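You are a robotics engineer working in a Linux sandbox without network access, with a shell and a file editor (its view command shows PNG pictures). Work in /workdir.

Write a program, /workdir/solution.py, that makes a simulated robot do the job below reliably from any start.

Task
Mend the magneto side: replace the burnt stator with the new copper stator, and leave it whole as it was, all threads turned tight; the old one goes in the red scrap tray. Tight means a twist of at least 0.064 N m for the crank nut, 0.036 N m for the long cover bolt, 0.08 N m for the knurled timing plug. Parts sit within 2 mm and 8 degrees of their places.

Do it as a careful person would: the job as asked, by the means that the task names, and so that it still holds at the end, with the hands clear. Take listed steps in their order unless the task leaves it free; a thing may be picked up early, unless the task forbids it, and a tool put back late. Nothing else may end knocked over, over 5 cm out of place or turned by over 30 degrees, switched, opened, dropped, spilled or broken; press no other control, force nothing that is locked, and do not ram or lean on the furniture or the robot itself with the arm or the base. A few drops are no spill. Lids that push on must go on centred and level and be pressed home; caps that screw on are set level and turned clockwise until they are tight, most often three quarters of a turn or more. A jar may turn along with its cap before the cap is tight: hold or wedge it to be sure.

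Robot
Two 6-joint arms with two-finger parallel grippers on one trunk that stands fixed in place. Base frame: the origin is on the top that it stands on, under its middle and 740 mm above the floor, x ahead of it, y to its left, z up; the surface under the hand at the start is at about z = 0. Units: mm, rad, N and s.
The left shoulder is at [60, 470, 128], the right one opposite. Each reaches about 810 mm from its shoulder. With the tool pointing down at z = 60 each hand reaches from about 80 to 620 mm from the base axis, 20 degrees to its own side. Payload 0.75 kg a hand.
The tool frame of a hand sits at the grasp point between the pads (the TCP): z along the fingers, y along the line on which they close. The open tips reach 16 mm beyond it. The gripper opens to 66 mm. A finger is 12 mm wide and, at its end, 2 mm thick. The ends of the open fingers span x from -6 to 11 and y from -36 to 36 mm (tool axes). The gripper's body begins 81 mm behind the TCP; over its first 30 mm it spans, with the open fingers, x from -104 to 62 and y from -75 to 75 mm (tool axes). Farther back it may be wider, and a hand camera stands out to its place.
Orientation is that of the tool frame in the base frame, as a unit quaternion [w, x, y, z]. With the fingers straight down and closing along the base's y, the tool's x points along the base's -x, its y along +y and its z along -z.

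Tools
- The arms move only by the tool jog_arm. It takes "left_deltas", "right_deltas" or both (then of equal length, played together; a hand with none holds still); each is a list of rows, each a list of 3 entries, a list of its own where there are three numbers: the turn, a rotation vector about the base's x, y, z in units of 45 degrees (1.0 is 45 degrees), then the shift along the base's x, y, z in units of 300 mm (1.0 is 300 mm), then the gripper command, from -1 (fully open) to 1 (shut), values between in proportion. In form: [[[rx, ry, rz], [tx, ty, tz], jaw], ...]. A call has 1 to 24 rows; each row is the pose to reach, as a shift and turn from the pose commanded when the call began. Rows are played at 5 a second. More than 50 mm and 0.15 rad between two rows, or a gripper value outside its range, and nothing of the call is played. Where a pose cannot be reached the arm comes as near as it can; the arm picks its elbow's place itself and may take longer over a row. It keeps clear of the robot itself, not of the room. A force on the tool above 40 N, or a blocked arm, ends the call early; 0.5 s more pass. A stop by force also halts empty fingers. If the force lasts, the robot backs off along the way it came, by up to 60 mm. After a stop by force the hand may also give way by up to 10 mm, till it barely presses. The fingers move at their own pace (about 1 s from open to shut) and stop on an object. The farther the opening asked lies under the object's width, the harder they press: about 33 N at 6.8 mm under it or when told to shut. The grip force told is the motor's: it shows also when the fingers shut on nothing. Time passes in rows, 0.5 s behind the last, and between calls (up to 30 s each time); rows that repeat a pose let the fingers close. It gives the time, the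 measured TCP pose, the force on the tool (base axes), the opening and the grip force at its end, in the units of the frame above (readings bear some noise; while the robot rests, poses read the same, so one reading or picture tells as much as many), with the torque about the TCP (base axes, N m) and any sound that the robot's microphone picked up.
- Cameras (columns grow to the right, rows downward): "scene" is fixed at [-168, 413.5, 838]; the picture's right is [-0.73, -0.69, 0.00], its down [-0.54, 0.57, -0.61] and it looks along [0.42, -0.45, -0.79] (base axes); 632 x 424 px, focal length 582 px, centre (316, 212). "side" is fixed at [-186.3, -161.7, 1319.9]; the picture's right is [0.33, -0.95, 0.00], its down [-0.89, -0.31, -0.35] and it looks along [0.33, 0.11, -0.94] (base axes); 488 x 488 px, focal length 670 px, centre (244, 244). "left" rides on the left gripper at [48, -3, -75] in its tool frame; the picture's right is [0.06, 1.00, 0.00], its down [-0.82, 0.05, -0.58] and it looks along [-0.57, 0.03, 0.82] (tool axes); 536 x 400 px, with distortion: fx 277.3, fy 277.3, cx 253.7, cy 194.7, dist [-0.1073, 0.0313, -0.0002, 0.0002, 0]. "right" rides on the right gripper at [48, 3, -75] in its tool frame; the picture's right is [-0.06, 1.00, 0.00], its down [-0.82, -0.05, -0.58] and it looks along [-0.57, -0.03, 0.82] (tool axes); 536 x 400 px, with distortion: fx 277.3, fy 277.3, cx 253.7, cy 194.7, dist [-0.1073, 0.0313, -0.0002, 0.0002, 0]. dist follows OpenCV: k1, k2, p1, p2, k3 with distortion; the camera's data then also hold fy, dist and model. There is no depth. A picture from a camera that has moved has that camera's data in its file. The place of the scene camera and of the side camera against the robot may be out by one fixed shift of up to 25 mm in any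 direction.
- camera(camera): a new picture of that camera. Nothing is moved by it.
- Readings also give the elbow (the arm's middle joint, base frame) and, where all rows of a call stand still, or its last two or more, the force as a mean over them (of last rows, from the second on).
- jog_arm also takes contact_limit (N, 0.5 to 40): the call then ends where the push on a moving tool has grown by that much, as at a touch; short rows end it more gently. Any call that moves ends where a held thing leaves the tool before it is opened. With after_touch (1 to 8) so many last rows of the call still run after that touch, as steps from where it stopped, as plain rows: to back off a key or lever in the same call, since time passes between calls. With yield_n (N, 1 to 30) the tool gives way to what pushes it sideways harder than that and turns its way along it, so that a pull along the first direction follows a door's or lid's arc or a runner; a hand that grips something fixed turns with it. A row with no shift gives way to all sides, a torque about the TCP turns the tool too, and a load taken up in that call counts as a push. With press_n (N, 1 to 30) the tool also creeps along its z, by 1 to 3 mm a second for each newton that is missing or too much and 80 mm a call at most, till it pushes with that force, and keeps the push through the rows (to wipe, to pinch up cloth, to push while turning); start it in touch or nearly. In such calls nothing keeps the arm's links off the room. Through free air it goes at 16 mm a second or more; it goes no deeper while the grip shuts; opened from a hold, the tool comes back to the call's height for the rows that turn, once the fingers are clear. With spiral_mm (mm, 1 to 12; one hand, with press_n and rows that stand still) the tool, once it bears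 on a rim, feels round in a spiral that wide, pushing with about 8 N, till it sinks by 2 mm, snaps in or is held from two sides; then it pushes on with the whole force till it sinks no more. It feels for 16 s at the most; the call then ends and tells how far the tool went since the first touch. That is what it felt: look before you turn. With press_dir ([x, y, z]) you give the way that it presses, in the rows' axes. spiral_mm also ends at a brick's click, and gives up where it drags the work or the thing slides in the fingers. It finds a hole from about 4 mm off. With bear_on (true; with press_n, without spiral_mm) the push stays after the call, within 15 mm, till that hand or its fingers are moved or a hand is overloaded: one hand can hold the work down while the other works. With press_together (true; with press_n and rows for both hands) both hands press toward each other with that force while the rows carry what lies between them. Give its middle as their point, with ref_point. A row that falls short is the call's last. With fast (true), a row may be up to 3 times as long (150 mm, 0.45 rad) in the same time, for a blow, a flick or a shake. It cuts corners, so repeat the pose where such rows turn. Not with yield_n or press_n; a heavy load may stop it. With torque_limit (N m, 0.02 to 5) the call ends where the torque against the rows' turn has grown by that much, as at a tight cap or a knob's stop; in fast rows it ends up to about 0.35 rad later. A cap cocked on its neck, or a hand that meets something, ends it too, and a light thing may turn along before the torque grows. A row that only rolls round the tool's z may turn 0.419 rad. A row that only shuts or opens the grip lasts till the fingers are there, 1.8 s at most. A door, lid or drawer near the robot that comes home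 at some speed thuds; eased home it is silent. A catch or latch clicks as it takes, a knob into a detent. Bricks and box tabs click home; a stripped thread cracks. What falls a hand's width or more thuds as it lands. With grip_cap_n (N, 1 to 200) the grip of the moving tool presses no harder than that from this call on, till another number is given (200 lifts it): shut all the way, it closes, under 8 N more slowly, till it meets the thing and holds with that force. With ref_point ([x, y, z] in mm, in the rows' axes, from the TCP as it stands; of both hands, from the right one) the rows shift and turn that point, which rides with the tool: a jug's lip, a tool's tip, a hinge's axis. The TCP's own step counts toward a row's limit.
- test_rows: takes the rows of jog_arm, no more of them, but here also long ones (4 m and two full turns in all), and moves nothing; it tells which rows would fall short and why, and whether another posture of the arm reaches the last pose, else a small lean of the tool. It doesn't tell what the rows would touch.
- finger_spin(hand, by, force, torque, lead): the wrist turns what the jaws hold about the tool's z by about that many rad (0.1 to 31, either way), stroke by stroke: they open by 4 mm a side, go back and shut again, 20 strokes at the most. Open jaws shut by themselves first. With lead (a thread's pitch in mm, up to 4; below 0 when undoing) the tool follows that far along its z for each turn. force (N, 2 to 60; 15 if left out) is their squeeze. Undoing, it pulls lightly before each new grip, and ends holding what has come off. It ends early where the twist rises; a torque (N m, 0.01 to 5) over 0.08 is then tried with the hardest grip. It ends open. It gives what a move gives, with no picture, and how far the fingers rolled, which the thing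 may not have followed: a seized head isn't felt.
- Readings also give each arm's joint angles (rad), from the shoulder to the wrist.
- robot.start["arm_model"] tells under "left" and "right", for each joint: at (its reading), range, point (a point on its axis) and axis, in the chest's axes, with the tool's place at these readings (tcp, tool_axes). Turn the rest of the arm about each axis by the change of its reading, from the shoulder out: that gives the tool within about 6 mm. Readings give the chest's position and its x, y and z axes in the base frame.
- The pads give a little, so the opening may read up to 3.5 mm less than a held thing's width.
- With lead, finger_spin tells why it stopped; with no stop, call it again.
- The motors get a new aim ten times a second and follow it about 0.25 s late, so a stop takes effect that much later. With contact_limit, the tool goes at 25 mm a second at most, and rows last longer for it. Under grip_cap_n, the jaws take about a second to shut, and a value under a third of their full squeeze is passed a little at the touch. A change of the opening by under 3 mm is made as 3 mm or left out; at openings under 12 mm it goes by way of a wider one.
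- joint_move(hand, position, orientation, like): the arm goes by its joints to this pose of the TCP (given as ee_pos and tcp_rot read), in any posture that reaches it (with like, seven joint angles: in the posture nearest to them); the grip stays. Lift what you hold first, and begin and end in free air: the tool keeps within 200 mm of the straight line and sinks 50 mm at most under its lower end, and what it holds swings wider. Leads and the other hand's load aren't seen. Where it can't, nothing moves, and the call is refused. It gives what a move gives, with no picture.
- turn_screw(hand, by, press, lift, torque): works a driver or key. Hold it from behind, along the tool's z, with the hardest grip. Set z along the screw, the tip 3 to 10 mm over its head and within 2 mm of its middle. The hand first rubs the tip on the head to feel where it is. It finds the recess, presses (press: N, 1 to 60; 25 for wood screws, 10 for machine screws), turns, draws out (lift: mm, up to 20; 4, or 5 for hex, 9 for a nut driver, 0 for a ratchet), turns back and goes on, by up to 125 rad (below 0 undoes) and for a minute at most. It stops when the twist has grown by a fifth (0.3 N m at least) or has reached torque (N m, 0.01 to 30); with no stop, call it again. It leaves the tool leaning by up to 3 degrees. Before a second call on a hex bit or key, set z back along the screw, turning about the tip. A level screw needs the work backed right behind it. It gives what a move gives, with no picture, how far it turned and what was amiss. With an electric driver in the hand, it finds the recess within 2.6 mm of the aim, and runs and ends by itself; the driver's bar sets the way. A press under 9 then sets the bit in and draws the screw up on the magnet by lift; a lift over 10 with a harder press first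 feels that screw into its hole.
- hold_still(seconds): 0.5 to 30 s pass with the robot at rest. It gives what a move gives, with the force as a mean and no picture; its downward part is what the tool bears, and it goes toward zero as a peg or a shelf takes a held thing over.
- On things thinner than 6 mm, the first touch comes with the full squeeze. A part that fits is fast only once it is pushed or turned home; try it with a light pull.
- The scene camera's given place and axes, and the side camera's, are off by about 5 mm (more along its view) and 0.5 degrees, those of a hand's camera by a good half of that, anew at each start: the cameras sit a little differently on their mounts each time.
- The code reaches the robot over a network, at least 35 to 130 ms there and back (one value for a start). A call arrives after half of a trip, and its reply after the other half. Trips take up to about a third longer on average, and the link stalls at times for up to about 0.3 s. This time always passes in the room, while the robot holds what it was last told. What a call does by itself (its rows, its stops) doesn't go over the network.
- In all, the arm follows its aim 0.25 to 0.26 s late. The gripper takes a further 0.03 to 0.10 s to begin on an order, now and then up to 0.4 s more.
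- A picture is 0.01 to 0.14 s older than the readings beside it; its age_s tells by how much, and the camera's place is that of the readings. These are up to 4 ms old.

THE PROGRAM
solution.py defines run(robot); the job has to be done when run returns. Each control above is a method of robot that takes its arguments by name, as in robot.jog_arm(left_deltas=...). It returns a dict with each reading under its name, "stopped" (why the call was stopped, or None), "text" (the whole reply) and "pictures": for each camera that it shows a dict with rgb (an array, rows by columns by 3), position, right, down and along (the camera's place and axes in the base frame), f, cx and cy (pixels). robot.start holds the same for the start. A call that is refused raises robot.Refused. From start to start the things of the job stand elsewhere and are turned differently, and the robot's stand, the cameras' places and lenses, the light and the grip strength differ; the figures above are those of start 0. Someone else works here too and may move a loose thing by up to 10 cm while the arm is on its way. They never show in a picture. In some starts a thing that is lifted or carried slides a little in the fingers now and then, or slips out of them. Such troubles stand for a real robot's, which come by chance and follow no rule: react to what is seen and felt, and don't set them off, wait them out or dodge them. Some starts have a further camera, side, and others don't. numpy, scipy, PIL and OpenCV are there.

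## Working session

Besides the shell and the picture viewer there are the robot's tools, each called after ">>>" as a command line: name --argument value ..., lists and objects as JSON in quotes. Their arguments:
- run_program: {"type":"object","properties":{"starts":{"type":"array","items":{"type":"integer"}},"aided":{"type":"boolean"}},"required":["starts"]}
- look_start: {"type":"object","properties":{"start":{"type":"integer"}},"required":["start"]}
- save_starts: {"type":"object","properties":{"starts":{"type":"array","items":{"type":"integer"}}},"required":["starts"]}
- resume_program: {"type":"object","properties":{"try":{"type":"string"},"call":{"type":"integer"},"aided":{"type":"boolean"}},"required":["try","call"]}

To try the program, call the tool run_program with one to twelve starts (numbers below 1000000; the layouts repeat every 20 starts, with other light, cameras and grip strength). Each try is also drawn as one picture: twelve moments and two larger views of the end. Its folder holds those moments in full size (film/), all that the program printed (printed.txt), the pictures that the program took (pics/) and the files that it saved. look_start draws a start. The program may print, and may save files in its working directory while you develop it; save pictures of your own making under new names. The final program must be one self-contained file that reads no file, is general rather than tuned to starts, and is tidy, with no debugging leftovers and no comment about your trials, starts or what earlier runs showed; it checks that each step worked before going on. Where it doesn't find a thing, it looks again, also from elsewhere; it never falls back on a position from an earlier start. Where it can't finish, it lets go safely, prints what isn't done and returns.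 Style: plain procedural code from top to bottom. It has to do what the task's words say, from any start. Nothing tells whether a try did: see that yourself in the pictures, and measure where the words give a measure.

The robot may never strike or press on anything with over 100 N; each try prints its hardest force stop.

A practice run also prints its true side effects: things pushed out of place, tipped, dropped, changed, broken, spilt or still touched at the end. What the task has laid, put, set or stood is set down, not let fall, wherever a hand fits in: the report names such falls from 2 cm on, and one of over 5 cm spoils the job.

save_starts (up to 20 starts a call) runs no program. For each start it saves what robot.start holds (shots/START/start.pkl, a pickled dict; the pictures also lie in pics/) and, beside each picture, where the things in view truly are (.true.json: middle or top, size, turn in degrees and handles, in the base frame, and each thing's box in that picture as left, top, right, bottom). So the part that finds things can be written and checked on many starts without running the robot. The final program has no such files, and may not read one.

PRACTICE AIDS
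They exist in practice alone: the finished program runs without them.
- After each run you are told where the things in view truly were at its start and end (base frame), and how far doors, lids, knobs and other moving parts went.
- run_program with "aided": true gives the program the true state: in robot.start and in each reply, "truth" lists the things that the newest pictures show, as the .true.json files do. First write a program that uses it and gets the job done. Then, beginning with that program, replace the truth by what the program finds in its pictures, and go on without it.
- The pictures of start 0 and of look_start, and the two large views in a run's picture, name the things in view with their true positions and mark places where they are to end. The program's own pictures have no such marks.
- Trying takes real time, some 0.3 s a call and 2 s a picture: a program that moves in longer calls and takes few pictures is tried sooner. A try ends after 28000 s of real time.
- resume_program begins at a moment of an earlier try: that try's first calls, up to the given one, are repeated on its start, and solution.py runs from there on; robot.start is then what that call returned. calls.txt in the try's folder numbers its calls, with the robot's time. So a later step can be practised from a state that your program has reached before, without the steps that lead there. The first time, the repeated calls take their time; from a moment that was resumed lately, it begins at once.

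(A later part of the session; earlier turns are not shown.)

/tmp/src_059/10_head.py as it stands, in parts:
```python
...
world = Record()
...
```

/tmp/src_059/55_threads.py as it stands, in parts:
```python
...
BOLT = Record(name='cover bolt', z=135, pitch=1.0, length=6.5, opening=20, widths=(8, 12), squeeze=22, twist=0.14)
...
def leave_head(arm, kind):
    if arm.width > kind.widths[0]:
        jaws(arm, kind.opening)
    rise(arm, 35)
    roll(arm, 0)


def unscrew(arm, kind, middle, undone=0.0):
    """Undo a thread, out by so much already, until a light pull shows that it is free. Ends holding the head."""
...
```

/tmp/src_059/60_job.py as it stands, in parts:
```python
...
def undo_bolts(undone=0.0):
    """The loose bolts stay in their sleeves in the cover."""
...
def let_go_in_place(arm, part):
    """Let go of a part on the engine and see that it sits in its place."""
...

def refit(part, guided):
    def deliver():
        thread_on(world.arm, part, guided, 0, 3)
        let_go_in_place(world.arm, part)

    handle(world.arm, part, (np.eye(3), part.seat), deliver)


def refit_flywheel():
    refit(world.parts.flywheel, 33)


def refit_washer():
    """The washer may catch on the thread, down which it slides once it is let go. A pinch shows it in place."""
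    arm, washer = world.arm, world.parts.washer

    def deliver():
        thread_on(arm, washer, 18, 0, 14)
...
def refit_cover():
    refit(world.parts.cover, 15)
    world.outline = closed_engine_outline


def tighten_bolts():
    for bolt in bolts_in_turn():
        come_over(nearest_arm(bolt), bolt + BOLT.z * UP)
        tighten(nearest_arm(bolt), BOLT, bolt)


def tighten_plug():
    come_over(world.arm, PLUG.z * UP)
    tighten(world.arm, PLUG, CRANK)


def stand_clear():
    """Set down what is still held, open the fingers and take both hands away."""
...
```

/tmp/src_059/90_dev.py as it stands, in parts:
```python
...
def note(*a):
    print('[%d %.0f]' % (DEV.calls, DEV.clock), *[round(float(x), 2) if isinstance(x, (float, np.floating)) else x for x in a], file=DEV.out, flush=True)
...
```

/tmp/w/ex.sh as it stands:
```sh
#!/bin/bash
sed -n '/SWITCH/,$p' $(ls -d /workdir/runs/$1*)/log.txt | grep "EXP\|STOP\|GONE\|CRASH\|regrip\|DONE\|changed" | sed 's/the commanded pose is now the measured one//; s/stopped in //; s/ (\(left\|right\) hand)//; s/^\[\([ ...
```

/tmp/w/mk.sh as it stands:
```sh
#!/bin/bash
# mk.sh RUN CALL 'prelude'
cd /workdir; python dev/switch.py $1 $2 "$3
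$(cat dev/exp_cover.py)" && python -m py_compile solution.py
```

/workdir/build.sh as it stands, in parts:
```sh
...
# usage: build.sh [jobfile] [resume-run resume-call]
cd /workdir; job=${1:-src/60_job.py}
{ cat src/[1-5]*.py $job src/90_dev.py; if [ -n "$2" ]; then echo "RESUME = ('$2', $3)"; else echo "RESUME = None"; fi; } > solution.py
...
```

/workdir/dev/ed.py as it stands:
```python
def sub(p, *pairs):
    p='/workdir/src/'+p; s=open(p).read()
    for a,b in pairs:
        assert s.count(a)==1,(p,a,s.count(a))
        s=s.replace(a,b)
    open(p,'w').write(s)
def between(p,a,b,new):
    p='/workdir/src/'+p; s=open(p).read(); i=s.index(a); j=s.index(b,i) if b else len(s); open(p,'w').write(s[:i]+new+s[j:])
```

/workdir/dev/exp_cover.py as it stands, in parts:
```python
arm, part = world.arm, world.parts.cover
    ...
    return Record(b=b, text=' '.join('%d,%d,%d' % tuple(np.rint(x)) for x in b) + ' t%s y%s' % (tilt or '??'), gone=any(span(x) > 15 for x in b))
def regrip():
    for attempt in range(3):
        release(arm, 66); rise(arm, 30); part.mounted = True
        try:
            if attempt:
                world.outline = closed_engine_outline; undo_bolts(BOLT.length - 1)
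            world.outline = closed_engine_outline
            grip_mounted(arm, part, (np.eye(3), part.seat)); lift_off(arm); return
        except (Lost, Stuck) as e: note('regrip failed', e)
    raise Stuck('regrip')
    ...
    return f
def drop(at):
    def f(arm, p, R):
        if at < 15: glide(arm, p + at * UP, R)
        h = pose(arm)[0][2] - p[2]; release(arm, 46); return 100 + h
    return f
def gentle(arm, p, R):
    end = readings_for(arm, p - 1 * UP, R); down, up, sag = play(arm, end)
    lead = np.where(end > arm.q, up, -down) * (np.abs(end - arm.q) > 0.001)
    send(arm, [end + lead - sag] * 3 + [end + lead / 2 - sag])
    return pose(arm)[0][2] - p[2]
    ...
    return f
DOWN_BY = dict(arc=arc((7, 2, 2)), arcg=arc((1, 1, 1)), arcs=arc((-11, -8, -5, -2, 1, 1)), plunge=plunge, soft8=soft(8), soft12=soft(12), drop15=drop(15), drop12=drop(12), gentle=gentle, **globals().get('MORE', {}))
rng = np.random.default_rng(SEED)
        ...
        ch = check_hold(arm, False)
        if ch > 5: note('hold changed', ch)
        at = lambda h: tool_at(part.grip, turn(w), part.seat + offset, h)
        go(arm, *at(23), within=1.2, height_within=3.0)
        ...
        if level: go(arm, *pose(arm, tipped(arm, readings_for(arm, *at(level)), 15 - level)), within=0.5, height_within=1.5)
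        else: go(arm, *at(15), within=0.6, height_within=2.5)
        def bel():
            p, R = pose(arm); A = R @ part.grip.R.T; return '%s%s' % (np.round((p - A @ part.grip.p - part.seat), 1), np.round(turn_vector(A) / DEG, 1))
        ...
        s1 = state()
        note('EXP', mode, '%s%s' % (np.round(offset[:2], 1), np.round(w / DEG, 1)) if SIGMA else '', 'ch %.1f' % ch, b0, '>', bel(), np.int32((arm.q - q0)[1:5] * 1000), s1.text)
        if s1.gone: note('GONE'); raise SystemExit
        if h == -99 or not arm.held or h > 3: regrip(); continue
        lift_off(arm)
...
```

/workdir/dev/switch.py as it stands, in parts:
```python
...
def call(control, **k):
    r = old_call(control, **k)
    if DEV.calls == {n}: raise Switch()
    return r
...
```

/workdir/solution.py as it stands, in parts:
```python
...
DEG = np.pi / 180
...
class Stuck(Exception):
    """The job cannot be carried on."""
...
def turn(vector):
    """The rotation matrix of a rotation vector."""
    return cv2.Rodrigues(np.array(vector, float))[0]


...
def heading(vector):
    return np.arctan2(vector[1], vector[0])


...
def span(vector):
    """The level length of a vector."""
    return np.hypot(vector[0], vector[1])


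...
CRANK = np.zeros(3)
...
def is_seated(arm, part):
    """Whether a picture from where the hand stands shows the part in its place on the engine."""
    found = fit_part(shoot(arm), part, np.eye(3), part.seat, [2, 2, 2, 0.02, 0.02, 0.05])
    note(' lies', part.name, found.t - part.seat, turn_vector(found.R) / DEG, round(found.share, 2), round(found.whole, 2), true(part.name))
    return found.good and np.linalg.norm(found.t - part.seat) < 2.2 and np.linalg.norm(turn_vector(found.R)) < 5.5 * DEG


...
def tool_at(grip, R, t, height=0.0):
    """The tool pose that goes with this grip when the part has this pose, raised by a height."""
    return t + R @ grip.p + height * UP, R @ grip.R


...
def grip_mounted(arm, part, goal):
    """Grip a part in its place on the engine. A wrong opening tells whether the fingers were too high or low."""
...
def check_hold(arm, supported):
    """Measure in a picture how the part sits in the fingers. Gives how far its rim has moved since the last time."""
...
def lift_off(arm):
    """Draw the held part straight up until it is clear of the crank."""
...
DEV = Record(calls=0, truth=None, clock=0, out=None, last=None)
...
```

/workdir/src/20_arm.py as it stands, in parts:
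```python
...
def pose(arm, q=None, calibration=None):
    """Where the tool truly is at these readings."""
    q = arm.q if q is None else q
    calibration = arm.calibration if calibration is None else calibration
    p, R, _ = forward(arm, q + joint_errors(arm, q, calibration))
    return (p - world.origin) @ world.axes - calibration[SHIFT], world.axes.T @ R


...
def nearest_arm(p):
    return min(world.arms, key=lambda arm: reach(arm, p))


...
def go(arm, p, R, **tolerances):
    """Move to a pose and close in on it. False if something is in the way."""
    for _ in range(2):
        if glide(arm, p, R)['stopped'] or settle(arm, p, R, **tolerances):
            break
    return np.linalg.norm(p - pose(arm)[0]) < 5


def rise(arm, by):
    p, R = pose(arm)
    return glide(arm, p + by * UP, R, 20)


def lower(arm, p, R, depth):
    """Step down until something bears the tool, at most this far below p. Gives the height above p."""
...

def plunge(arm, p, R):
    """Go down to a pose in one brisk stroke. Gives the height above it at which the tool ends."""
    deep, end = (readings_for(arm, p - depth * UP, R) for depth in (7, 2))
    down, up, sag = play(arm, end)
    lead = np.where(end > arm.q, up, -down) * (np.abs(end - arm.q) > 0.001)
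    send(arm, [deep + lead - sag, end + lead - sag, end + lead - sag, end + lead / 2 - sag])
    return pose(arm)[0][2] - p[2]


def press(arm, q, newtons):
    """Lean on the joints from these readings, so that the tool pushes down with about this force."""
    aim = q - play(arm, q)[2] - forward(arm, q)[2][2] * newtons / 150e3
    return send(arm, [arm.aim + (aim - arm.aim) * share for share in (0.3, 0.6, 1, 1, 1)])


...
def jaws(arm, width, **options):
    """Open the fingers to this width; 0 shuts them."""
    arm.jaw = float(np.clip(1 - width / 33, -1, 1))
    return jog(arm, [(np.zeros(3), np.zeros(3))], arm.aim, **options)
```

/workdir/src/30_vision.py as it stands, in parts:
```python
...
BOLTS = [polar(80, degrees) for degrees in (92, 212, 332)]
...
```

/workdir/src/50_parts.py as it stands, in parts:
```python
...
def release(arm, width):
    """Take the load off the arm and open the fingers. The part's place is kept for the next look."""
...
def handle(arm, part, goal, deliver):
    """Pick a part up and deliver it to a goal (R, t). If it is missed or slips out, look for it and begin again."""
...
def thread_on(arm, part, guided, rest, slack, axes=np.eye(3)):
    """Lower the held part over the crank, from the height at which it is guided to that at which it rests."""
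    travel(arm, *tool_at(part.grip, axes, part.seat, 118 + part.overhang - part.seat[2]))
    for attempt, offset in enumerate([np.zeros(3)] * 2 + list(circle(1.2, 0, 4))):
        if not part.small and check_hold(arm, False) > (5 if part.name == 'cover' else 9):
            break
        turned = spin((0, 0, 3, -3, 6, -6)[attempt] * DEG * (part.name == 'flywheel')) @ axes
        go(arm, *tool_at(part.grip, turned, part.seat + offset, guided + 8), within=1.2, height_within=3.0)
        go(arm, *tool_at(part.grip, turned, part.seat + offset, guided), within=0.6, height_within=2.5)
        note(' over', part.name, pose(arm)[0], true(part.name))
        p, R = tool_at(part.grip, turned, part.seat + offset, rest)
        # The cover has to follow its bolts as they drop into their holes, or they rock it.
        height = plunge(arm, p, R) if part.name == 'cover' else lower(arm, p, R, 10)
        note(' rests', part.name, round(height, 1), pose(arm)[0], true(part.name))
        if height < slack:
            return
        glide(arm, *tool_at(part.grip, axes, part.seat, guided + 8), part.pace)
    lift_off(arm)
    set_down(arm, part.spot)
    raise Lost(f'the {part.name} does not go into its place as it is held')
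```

```bash
cd /workdir; python - <<'E'
s=open('/workdir/dev/exp_cover.py').read()
a=s.index('def drop(at)'); b=s.index('def gentle')
s=s[:a]+'''def drop(at):
    def f(arm, p, R):
        h = pose(arm)[0][2] - p[2]; arm.held = None; jaws(arm, 46); release(arm, 46); return 100 + h
    f.start = at
    return f
'''+s[b:]
s=s.replace("else: go(arm, *at(15), within=0.6, height_within=2.5)","else: go(arm, *at(getattr(DOWN_BY[mode], 'start', 15)), within=0.5, height_within=1.5)")
s=s.replace("drop12=drop(12)","drop12=drop(12), drop13=drop(13)")
s=s.replace("'>', bel(), np.int32((arm.q - q0)[1:5] * 1000), s1.text)","s0.text if VERBOSE else '', '>', s1.text)").replace("rng = ","VERBOSE = globals().get('VERBOSE')\nrng = ")
s=s.replace("def regrip():\n","def regrip(low=()):\n").replace("""            if attempt:
                world.outline = closed_engine_outline; undo_bolts(BOLT.length - 1)
""","""            world.outline = closed_engine_outline
            for bolt in BOLTS if attempt else low:
                a = nearest_arm(bolt); unscrew(a, BOLT, bolt, BOLT.length - 1); rise(a, -7); leave_head(a, BOLT)
""")
s=s.replace("if h == -99 or not arm.held or h > 3: regrip(); continue","regrip([b for b, at in zip(BOLTS, s1.b[1:]) if at[2] < 93.5]); continue")
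s=s.replace("        if ch > 5: note('hold changed', ch)\n","        if ch > 5: note('hold changed', ch); raise SystemExit\n")
open('/workdir/dev/exp_cover.py','w').write(s)
E
/tmp/w/mk.sh 057_start506 681 'SEED=3;SIGMA=0.4;COUNT=12;MODES=["drop13"]'; for f in runs/0[456]*/log.txt; do awk -v f=$f '/== take off the cover/{a=1} /== take off the crank nut/{a=0} a&&/thud|LOST|STOP/{print f": "$0}' $f; done | cut -c1-150 | head -20; grep -l "== take off the crank nut" runs/0[456]*/log.txt | wc -l
```

```text
49
```

>>> resume_program --try "057_start506" --call 681 --aided true

```text
start 506: the program ran to its end; ended at 1629 s after 369 calls; force stops 0; side effects: mag plug is still touched; picture: runs/071_start506/film.png
truly, at the start (base frame, mm): small sprocket middle [270.0, -172.0, 69.0], turned -90.0 degrees; domed magneto cover middle [244.0, -31.0, 94.0], turned -90.0 degrees; neutral switch middle [200.0, -165.0, 64.0], turned -90.0 degrees; copper stator middle [34.0, -192.0, 8.0], turned -62.0 degrees; sprocket collar middle [270.0, -172.0, 81.0], turned -90.0 degrees; long cover bolt middle [316.0, -78.0, 88.0], turned -90.0 degrees; long cover bolt middle [242.0, 40.0, 88.0], turned -90.0 degrees; long cover bolt middle [177.0, -82.0, 88.0], turned -90.0 degrees; knurled timing plug middle [245.0, -40.0, 130.0], turned -90.0 degrees; mag scrap top [177.0, 214.0, 4.0], turned -87.0 degrees; leaflet middle [492.0, -195.0, 133.0], turned -93.0 degrees; red scrap tray middle [177.0, 214.0, 11.0], turned -87.0 degrees
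truly, at the end (base frame, mm): small flywheel middle [245.0, -40.0, 75.0], turned -91.0 degrees; small sprocket middle [270.0, -172.0, 69.0], turned -90.0 degrees; hollow dowel middle [175.0, 0.0, 60.0], turned 150.0 degrees; domed magneto cover middle [245.0, -31.0, 163.0], turned -90.0 degrees; neutral switch middle [200.0, -165.0, 64.0], turned -90.0 degrees; sprocket collar middle [270.0, -172.0, 81.0], turned -90.0 degrees; long cover bolt middle [316.0, -78.0, 158.0], turned -61.0 degrees; long cover bolt middle [242.0, 39.0, 155.0], turned 177.0 degrees; long cover bolt middle [177.0, -83.0, 158.0], turned 174.0 degrees; knurled timing plug middle [246.0, -39.0, 199.0], turned -90.0 degrees; burnt stator middle [181.0, 213.0, 12.0], turned -90.0 degrees; mag scrap top [177.0, 214.0, 4.0], turned -87.0 degrees; leaflet middle [492.0, -195.0, 133.0], turned -93.0 degrees; red scrap tray middle [177.0, 214.0, 11.0], turned -87.0 degrees
```

```bash
cd /workdir; /tmp/w/ex.sh 071
```

```text
704 EXP drop13 [ 0.8 -1. ][ 0.1 -0.1 -0.1] ch 0.6 [ 0.8 -0.5 14. ][ 0.4 -0.4 0. ] > 0,0,130 0,0,93 0,0,94 t0 y0
746 STOP row 10: the held thing left the tool; 
747 regrip failed the cover left the fingers
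867 EXP drop13 [-0.1 -0.8][-0.1 -0.2 0.8] ch 2.1 [-0.4 -0.4 13.2][-0.2 -0.3 0.6] > 0,0,130 0,0,94 0,0,94 0,0,94 t0 y0
894 EXP drop13 [ 0.1 -0.1][-0.1 -0.2 -0.3] ch 4.8 [-0.2 0.3 13.1][-0.2 -0.4 -0.2] > 0,0,130 0,0,94 0,0,94 0,0,94 t0 y0
923 EXP drop13 [-0.2 0.2][-0.1 0.2 -0. ] ch 1.6 [-0.1 0.3 14.1][-0.1 0.1 -0.1] > 0,-1,130 0,0,94 0,0,94 0,0,94 t0 y0
979 EXP drop13 [0. 0.6][ 0.1 -0.1 -0. ] ch 3.2 [-0.3 -0.6 13.8][-0.3 -0.1 -0.2] > 0,1,130 0,0,94 0,0,94 0,0,94 t0 y0
1032 EXP drop13 [0.2 0.8][-0.1 -0.1 0.2] ch 4.7 [ 0.1 1.1 13.4][ 0. -0.1 0.2] > 1,0,130 0,0,94 0,0,94 0,0,94 t0 y0
1050 hold changed 5.59
```

```bash
cd /workdir; cat > dev/exp_drop.py <<'E'
arm, part = world.arm, world.parts.cover
def state():
    r = call('camera', camera='scene'); T = r['truth']
    if sum('bolt' in t['name'] for t in T) < 3: T = T + call('camera', camera=arm.name)['truth']
    out, tilt = {}, None
    for t in T:
        if 'domed' in t['name']: tilt = (int(t['tilt']), int(t['yaw'] + 90))
        if 'bolt' in t['name'] or 'plug' in t['name']:
            c = np.array(t['centre']) - DEV.crank
            ref = min(BOLTS, key=lambda b: span(c - b)) if 'bolt' in t['name'] else CRANK
            out[int(heading(ref) / DEG % 360)] = c - ref
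    b = np.array([out[k] for k in sorted(out)])
    return Record(b=b, text=' '.join('%d,%d,%d' % tuple(np.rint(x)) for x in b) + ' t%s y%s' % (tilt or '??'), gone=any(span(x) > 15 for x in b))
def regrip(low=()):
    for attempt in range(3):
        release(arm, 66); rise(arm, 30); part.mounted = True
        try:
            world.outline = closed_engine_outline
            for bolt in BOLTS if attempt else low:
                a = nearest_arm(bolt); unscrew(a, BOLT, bolt, BOLT.length - 1); rise(a, -7); leave_head(a, BOLT)
            grip_mounted(arm, part, (np.eye(3), part.seat)); lift_off(arm); return
        except (Lost, Stuck) as e: note('regrip failed', e)
    raise Stuck('regrip')
for k, (offset, w) in enumerate(PLAN):
    offset = np.array([*offset, 0.]); w = np.array(w) * DEG
    if k: regrip([b for b, at in zip(BOLTS, s1.b[1:]) if at[2] < 93.5])
    ch = check_hold(arm, False)
    at = lambda h: tool_at(part.grip, turn(w), part.seat + offset, h)
    go(arm, *at(23), within=1.2, height_within=3.0)
    go(arm, *at(13), within=0.5, height_within=1.5)
    s0 = state(); arm.held = None; jaws(arm, 46); release(arm, 46); s1 = state()
    note('EXP', offset[:2], w / DEG, 'ch %.1f' % ch, s0.text, '>', s1.text)
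    if s1.gone or s1.b[0][2] > 131 or s1.b[1:, 2].max() > 94.5:
        rise(arm, 45); jaws(arm, 66); note('EXP seated?', is_seated(arm, part)); break
E
cat > /tmp/w/mk2.sh <<'E'
#!/bin/bash
cd /workdir; python dev/switch.py $1 $2 "$3
$(cat dev/exp_drop.py)" && python -m py_compile solution.py
E
chmod +x /tmp/w/mk2.sh; /tmp/w/mk2.sh 057_start506 681 'PLAN=[((1.6,0),(0,0,0)),((0,-2),(0,0,0)),((0,0),(0,0,1.7)),((-2.5,0),(0,0,0)),((0,3),(0,0,0)),((3.5,0),(0,0,0))]'
```

```text
(no output)
```

>>> resume_program --try "057_start506" --call 681 --aided true

```text
start 506: the program ran to its end; ended at 1442 s after 246 calls; force stops 0; side effects: none; picture: runs/072_start506/film.png
truly, at the start (base frame, mm): small sprocket middle [270.0, -172.0, 69.0], turned -90.0 degrees; domed magneto cover middle [244.0, -31.0, 94.0], turned -90.0 degrees; neutral switch middle [200.0, -165.0, 64.0], turned -90.0 degrees; copper stator middle [34.0, -192.0, 8.0], turned -62.0 degrees; sprocket collar middle [270.0, -172.0, 81.0], turned -90.0 degrees; long cover bolt middle [316.0, -78.0, 88.0], turned -90.0 degrees; long cover bolt middle [242.0, 40.0, 88.0], turned -90.0 degrees; long cover bolt middle [177.0, -82.0, 88.0], turned -90.0 degrees; knurled timing plug middle [245.0, -40.0, 130.0], turned -90.0 degrees; mag scrap top [177.0, 214.0, 4.0], turned -87.0 degrees; leaflet middle [492.0, -195.0, 133.0], turned -93.0 degrees; red scrap tray middle [177.0, 214.0, 11.0], turned -87.0 degrees
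truly, at the end (base frame, mm): small sprocket middle [270.0, -172.0, 69.0], turned -90.0 degrees; hollow dowel middle [175.0, 1.0, 60.0], turned -136.0 degrees; domed magneto cover middle [245.0, -21.0, 99.0], turned -86.0 degrees; neutral switch middle [200.0, -165.0, 64.0], turned -90.0 degrees; sprocket collar middle [270.0, -172.0, 81.0], turned -90.0 degrees; long cover bolt middle [320.0, -62.0, 87.0], turned -148.0 degrees; long cover bolt middle [238.0, 49.0, 93.0], turned -19.0 degrees; long cover bolt middle [183.0, -77.0, 98.0], turned 104.0 degrees; knurled timing plug middle [250.0, -30.0, 135.0], turned -85.0 degrees; burnt stator middle [181.0, 213.0, 12.0], turned -90.0 degrees; mag scrap top [177.0, 214.0, 4.0], turned -87.0 degrees; leaflet middle [492.0, -195.0, 133.0], turned -93.0 degrees; red scrap tray middle [177.0, 214.0, 11.0], turned -87.0 degrees
```

```bash
cd /workdir; /tmp/w/ex.sh 072; grep "lies" runs/072*/log.txt | tail -1
```

```text
697 EXP [1.6 0. ] [0. 0. 0.] ch 0.5 1,-1,143 1,-1,101 1,-1,100 t0 y0 > 0,0,130 0,0,94 0,0,94 t0 y0
721 STOP row 9: the held thing left the tool; 
722 regrip failed the cover left the fingers
830 EXP [ 0. -2.] [0. 0. 0.] ch 4.9 0,-2,143 0,-3,101 0,-3,101 -1,-2,101 t0 y0 > 0,0,130 0,0,94 0,0,94 0,0,94 t0 y0
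862 EXP [0. 0.] [0. 0. 1.7] ch 2.6 0,0,142 -2,0,100 2,-1,100 1,2,100 t0 y2 > 0,0,130 0,0,94 0,0,94 0,0,94 t0 y0
900 EXP [-2.5 0. ] [0. 0. 0.] ch 2.5 -1,0,142 -1,-1,100 -1,-2,100 -2,0,101 t0 y0 > 0,0,130 0,0,94 0,0,94 0,0,94 t0 y0
924 EXP [0. 3.] [0. 0. 0.] ch 5.6 0,3,142 0,3,100 0,2,100 0,4,100 t0 y0 > 5,10,135 -4,9,93 6,5,98 4,16,87 t4 y4
927 EXP seated? False
927 DONE
[927 1442]  lies cover [1.42 1.35 1.59] [ 0.61 -0.03  3.9 ] 0.22 0.17 T[0, 19, 99] y4 t4
```

```bash
cd /workdir; python - <<'E'
exec(open('dev/ed.py').read())
between('20_arm.py','def plunge(','def press(','')
sub('50_parts.py',
('''    """Lower the held part over the crank, from the height at which it is guided to that at which it rests."""''',
 '''    """Lower the held part over the crank, from the height at which it is guided to that at which it is let go."""'''),
('''guided), within=0.6, height_within=2.5)''','''guided), within=0.6,
           height_within=2.5 if rest < guided else 1.5)'''),
('''        # The cover has to follow its bolts as they drop into their holes, or they rock it.
        height = plunge(arm, p, R) if part.name == 'cover' else lower(arm, p, R, 10)
''','''        height = lower(arm, p, R, 10) if rest < guided else pose(arm)[0][2] - p[2]
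'''))
sub('60_job.py',
('''def refit(part, guided):
    def deliver():
        thread_on(world.arm, part, guided, 0, 3)
        let_go_in_place(world.arm, part)

    handle(world.arm, part, (np.eye(3), part.seat), deliver)


def refit_flywheel():
    refit(world.parts.flywheel, 33)
''','''def refit_flywheel():
    arm, flywheel = world.arm, world.parts.flywheel

    def deliver():
        thread_on(arm, flywheel, 33, 0, 3)
        let_go_in_place(arm, flywheel)

    handle(arm, flywheel, (np.eye(3), flywheel.seat), deliver)
'''),
('''    refit(world.parts.cover, 15)
''','''    """The cover slides down its dowels by itself: held fast, it would fight its bolts as they enter their threads."""
    arm, cover = world.arm, world.parts.cover

    def deliver():
        thread_on(arm, cover, 12.5, 12.5, 3)
        jaws(arm, cover.opening)
        let_go_in_place(arm, cover)

    handle(arm, cover, (np.eye(3), cover.seat), deliver)
'''))
E
grep -n "def lower" -A12 src/20_arm.py | tail -6; grep -n plunge src/*
cat >> dev/exp_drop.py <<'E'
if globals().get('GO_ON'):
    part.mounted = False; refit_cover(); note('EXP', state().text); tighten_bolts(); tighten_plug(); stand_clear()
E
/tmp/w/mk2.sh 057_start506 681 'GO_ON=1;PLAN=[((0,3.3),(0,0,0)),((0,3.5),(0,0,0))]'
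```

```text
277-            break
278-    return pose(arm)[0][2] - p[2]
279-
280-
281-def press(arm, q, newtons):
282-    """Lean on the joints from these readings, so that the tool pushes down with about this force."""
```

>>> resume_program --try "057_start506" --call 681 --aided true

```text
start 506: the program ran to its end; ended at 1215 s after 56 calls; force stops 0; side effects: none; picture: runs/073_start506/film.png
truly, at the start (base frame, mm): small sprocket middle [270.0, -172.0, 69.0], turned -90.0 degrees; domed magneto cover middle [244.0, -31.0, 94.0], turned -90.0 degrees; neutral switch middle [200.0, -165.0, 64.0], turned -90.0 degrees; copper stator middle [34.0, -192.0, 8.0], turned -62.0 degrees; sprocket collar middle [270.0, -172.0, 81.0], turned -90.0 degrees; long cover bolt middle [316.0, -78.0, 88.0], turned -90.0 degrees; long cover bolt middle [242.0, 40.0, 88.0], turned -90.0 degrees; long cover bolt middle [177.0, -82.0, 88.0], turned -90.0 degrees; knurled timing plug middle [245.0, -40.0, 130.0], turned -90.0 degrees; mag scrap top [177.0, 214.0, 4.0], turned -87.0 degrees; leaflet middle [492.0, -195.0, 133.0], turned -93.0 degrees; red scrap tray middle [177.0, 214.0, 11.0], turned -87.0 degrees
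truly, at the end (base frame, mm): small sprocket middle [270.0, -172.0, 69.0], turned -90.0 degrees; hollow dowel middle [175.0, 1.0, 60.0], turned -91.0 degrees; domed magneto cover middle [245.0, -24.0, 100.0], turned -91.0 degrees; neutral switch middle [200.0, -165.0, 64.0], turned -90.0 degrees; sprocket collar middle [270.0, -172.0, 81.0], turned -90.0 degrees; long cover bolt middle [315.0, -73.0, 96.0], turned 43.0 degrees; long cover bolt middle [243.0, 47.0, 102.0], turned 77.0 degrees; long cover bolt middle [177.0, -74.0, 88.0], turned 81.0 degrees; knurled timing plug middle [245.0, -37.0, 135.0], turned -91.0 degrees; burnt stator middle [181.0, 213.0, 12.0], turned -90.0 degrees; mag scrap top [177.0, 214.0, 4.0], turned -87.0 degrees; red scrap tray middle [177.0, 214.0, 11.0], turned -87.0 degrees; leaflet middle [492.0, -195.0, 133.0], turned -93.0 degrees
CRASH Stuck('the cover was not found')
```

```bash
cd /workdir; sed -n '/SWITCH/,$p' runs/073*/log.txt | grep -v "sight\|twist" | cut -c1-170 | head -50
```

```text
[681 1084] SWITCH
[682 1084]  hold cover [-0.09  0.01 -0.17] [-0.05 -0.06  0.2 ] 0.95 0.5 T[-1, 9, 165] y0 t1
[708 1136] EXP [0.  3.3] [0. 0. 0.] ch 0.5 0,3,144 0,3,102 0,2,102 t0 y0 > 0,3,135 1,7,102 0,8,88 t7 y-1
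[711 1138]  lies cover [0.27 1.68 3.11] [-0.34  0.31 -1.2 ] 0.31 0.24 T[0, 16, 100] y-1 t7
[711 1138] EXP seated? False
[720 1160]  guess cover [  26.94 -104.93   88.88] -154.1 t 12 0.57 0.57 33 False
[720 1160]  guess cover [ 29.96 -90.33  84.37] 23.9 t 11 0.55 0.55 32 False
[728 1182]  guess cover [ 164.51 -271.49   32.41] 106.9 t 24 0.36 0.29 24 False
[728 1182]  guess cover [  62.12 -306.91   28.33] 133.5 t 17 0.24 0.19 16 False
[732 1194]  guess cover [   4.77 -174.13   76.17] -169.8 t 24 0.57 0.57 35 False
[732 1194]  guess cover [  3.39 -48.18  85.28] -119.9 t 23 0.74 0.54 32 False
[737 1215] CRASH Stuck('the cover was not found') [('run', 2017), ('<module>', 37), ('refit_cover', 1897), ('handle', 1547)]
```

```bash
cd /workdir; sed -i 's/s0 = state(); arm.held = None; jaws/s0 = state(); jaws/' dev/exp_drop.py; /tmp/w/mk2.sh 057_start506 681 'GO_ON=1;PLAN=[((0,3.3),(0,0,0)),((0,3.5),(0,0,0))]'
```

```text
(no output)
```

>>> resume_program --try "057_start506" --call 681 --aided true

```text
start 506: the program ran to its end; ended at 1646 s after 326 calls; force stops 0; side effects: none; picture: runs/074_start506/film.png
truly, at the start (base frame, mm): small sprocket middle [270.0, -172.0, 69.0], turned -90.0 degrees; domed magneto cover middle [244.0, -31.0, 94.0], turned -90.0 degrees; neutral switch middle [200.0, -165.0, 64.0], turned -90.0 degrees; copper stator middle [34.0, -192.0, 8.0], turned -62.0 degrees; sprocket collar middle [270.0, -172.0, 81.0], turned -90.0 degrees; long cover bolt middle [316.0, -78.0, 88.0], turned -90.0 degrees; long cover bolt middle [242.0, 40.0, 88.0], turned -90.0 degrees; long cover bolt middle [177.0, -82.0, 88.0], turned -90.0 degrees; knurled timing plug middle [245.0, -40.0, 130.0], turned -90.0 degrees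; mag scrap top [177.0, 214.0, 4.0], turned -87.0 degrees; leaflet middle [492.0, -195.0, 133.0], turned -93.0 degrees; red scrap tray middle [177.0, 214.0, 11.0], turned -87.0 degrees
truly, at the end (base frame, mm): small sprocket middle [270.0, -172.0, 69.0], turned -90.0 degrees; hollow dowel middle [174.0, 1.0, 60.0], turned -91.0 degrees; domed magneto cover middle [243.0, -31.0, 94.0], turned -90.0 degrees; neutral switch middle [200.0, -165.0, 64.0], turned -90.0 degrees; sprocket collar middle [270.0, -172.0, 81.0], turned -90.0 degrees; long cover bolt middle [316.0, -78.0, 88.0], turned 75.0 degrees; long cover bolt middle [242.0, 40.0, 88.0], turned 72.0 degrees; long cover bolt middle [177.0, -82.0, 88.0], turned 82.0 degrees; knurled timing plug middle [244.0, -40.0, 130.0], turned -90.0 degrees; burnt stator middle [181.0, 213.0, 12.0], turned -90.0 degrees; mag scrap top [177.0, 214.0, 4.0], turned -87.0 degrees; leaflet middle [492.0, -195.0, 133.0], turned -93.0 degrees; red scrap tray middle [177.0, 214.0, 11.0], turned -87.0 degrees
```

```bash
cd /workdir; sed -n '/SWITCH/,$p' runs/074*/log.txt | grep -v "sight\|twist" | cut -c1-170 | head -50
```

```text
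[681 1084] SWITCH
[682 1084]  hold cover [-0.08  0.01 -0.17] [-0.06 -0.06  0.2 ] 0.95 0.5 T[-1, 9, 165] y0 t1
[696 1120] EXP [0.  3.3] [0. 0. 0.] ch 0.5 0,3,143 -1,3,102 -1,2,101 t0 y0 > 0,2,135 2,5,102 -1,7,88 t7 y-1
[699 1122]  lies cover [0.25 0.69 4.21] [-0.39 -0.16 -1.1 ] 0.38 0.29 T[-1, 15, 100] y-1 t7
[699 1122] EXP seated? False
[702 1126]  guess cover [-1.09  9.22 66.94] -0.9 t 6 0.9 0.86 72 True
[702 1126]  guess cover [-1.09  9.15 66.99] -0.9 t 6 0.89 0.85 71 True
[702 1126] found cover [-1.09  9.22 66.94] -0.9 t 6 T[-1, 15, 100] y-1 t7
[702 1126]  grip [-0.01  0.11 -0.99] 149 0.0
[704 1135]  again [ 0.58  0.89 -0.95] -0.6 t 7 0.95 0.73
[709 1140]  again [ 0.5   0.16 -0.24] -0.9 t 7 0.98 0.65
[712 1144] shut cover 28.5 [  1.55   1.69 150.71] T[-1, 14, 100] y-1 t7
[713 1144]  hold cover [-0.66 -0.07  0.26] [ 0.27 -0.28 -0.3 ] 0.95 0.5 T[-1, 14, 100] y-1 t7
[717 1154] lifted cover [  1.94   2.61 224.91] T[1, 15, 174] y-1 t7
[725 1167] down cover 1.3 T[167, -467, 34] y0 t0
[732 1176]  guess cover [ 169.97 -475.04    2.04] -0.0 t 0 0.91 0.88 74 True
[732 1176] found cover [ 169.97 -475.04    2.04] -0.0 t 0 T[167, -467, 34] y0 t0
[732 1176]  grip [ 0.  0. -1.] 120 0.0
[735 1181]  again [ 0.05 -0.2  -0.35] 0.2 t 0 0.97 0.74
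[741 1188]  again [ 0.12 -0.38 -0.24] 0.1 t 0 0.91 0.62
[747 1196] shut cover 28.5 [ 171.81 -475.09   87.05] T[167, -467, 34] y0 t0
[748 1196]  hold cover [0.14 0.44 0.47] [-0.    0.03  0.1 ] 0.93 0.49 T[167, -467, 34] y0 t0
[753 1206]  hold cover [0.19 0.07 0.13] [-0.32  0.29 -0.1 ] 0.93 0.5 T[-1, 9, 164] y0 t1
[757 1211]  over cover [  1.49   0.58 158.47] T[-1, 8, 106] y0 t0
[757 1211]  rests cover 0.4 [  1.49   0.58 158.47] T[-1, 8, 106] y0 t0
[763 1216]  lies cover [-1.01  0.23 -0.01] [-0.05  0.02  0.4 ] 0.97 0.75 T[-2, 9, 94] y0 t0
[764 1216] EXP -1,0,130 0,0,94 0,0,94 0,0,94 t0 y0
[855 1375] tight cover bolt left 0.1 T[71, -38, 94] y172 t0 T[-3, 80, 88] y162 t0 T[-68, -42, 94] y-180 t0
[915 1492] tight cover bolt left 0.1 T[71, -38, 94] y172 t0 T[-3, 80, 88] y162 t0 T[-68, -42, 88] y172 t0
[980 1614] tight cover bolt left 0.2 T[71, -38, 88] y165 t0 T[-3, 80, 88] y162 t0 T[-68, -42, 88] y172 t0
[999 1636] tight timing plug left 0.0 T[-1, 0, 130] y0 t0
[1007 1646] DONE
```

```bash
cd /workdir; cat build.sh; ./build.sh; tail -1 solution.py; cat /tmp/w/audit.py
```

```text
#!/bin/bash
# usage: build.sh [jobfile] [resume-run resume-call]
cd /workdir; job=${1:-src/60_job.py}
{ cat src/[1-5]*.py $job src/90_dev.py; if [ -n "$2" ]; then echo "RESUME = ('$2', $3)"; else echo "RESUME = None"; fi; } > solution.py
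python -m py_compile solution.py
RESUME = None
import re,glob,sys,numpy as np,collections
D=collections.defaultdict(list); N=r'[-+]?\d+\.?\d*(?:e[-+]?\d+)?'
def nums(s): return [float(x) for x in re.findall(N,s)]
for f in sorted(sum((glob.glob(f'/workdir/runs/{p}_*/log.txt') for p in sys.argv[1:]),[])):
    run=f.split('/')[-2].replace('start',''); last=None
    for l in open(f):
        m=re.match(r'\[(\d+) \d+\] +(.*)',l)
        if not m: continue
        tag=run+':'+m[1]; b=m[2].split(' T[')[0]; w=b.split(); v=nums(b); name=' '.join(x for x in w[1:3] if x.isalpha() and x!='t')
        add=lambda k,x: D[k].append((x,tag))
        if w[0]=='sight': add('sight count',v[1]); add('sight share',v[2])
        elif w[0]=='lies': add(f'lies {name} shift',np.linalg.norm(v[:3])); add(f'lies {name} turn',np.linalg.norm(v[3:6])); add(f'lies {name} share',v[6]); add(f'lies {name} whole',v[7])
        elif w[0]=='hold': add(f'hold {name} share',v[6])
        elif w[0]=='found': last=name
        elif w[0]=='guess' and w[-1]=='True': add(f'guess {name} share',v[5]); add(f'guess {name} whole',v[6])
        elif w[0]=='again': add(f'again {last} share',v[5]); add(f'again {last} whole',v[6])
        elif w[0]=='tray' and 'copper' in b: add('survey tray',v[3]); add('survey copper',v[7])
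        elif w[0]=='tray': add('tray',v[3])
        elif w[0]=='shut': add(f'shut {name}',v[0])
        elif w[0]=='rests': add(f'rests {name}',v[0])
        elif w[0]=='down': add(f'down {name}',v[0])
        elif w[0]=='tight': add(f'left {name}',v[0])
        elif w[0]=='pinch': add('pinch',v[0])
        elif w[0]=='press': add('press',v[0])
        elif w[0]=='pull': add(f'pull {name} rise',v[1]); add(f'pull {name} undone',v[0])
        elif w[0]=='fingers': add('fingers',v[0])
for k in sorted(D):
    a=sorted(D[k]); x=np.array([p[0] for p in a]); print(f'{k:28s} n{len(x):4d} lo {x[0]:.2f} {x[min(1,len(x)-1)]:.2f} {x[min(2,len(x)-1)]:.2f} ({a[0][1]}) med {np.median(x):.2f} hi {x[-min(2,len(x))]:.2f} {x[-1]:.2f} ({a[-1][1]})')
```

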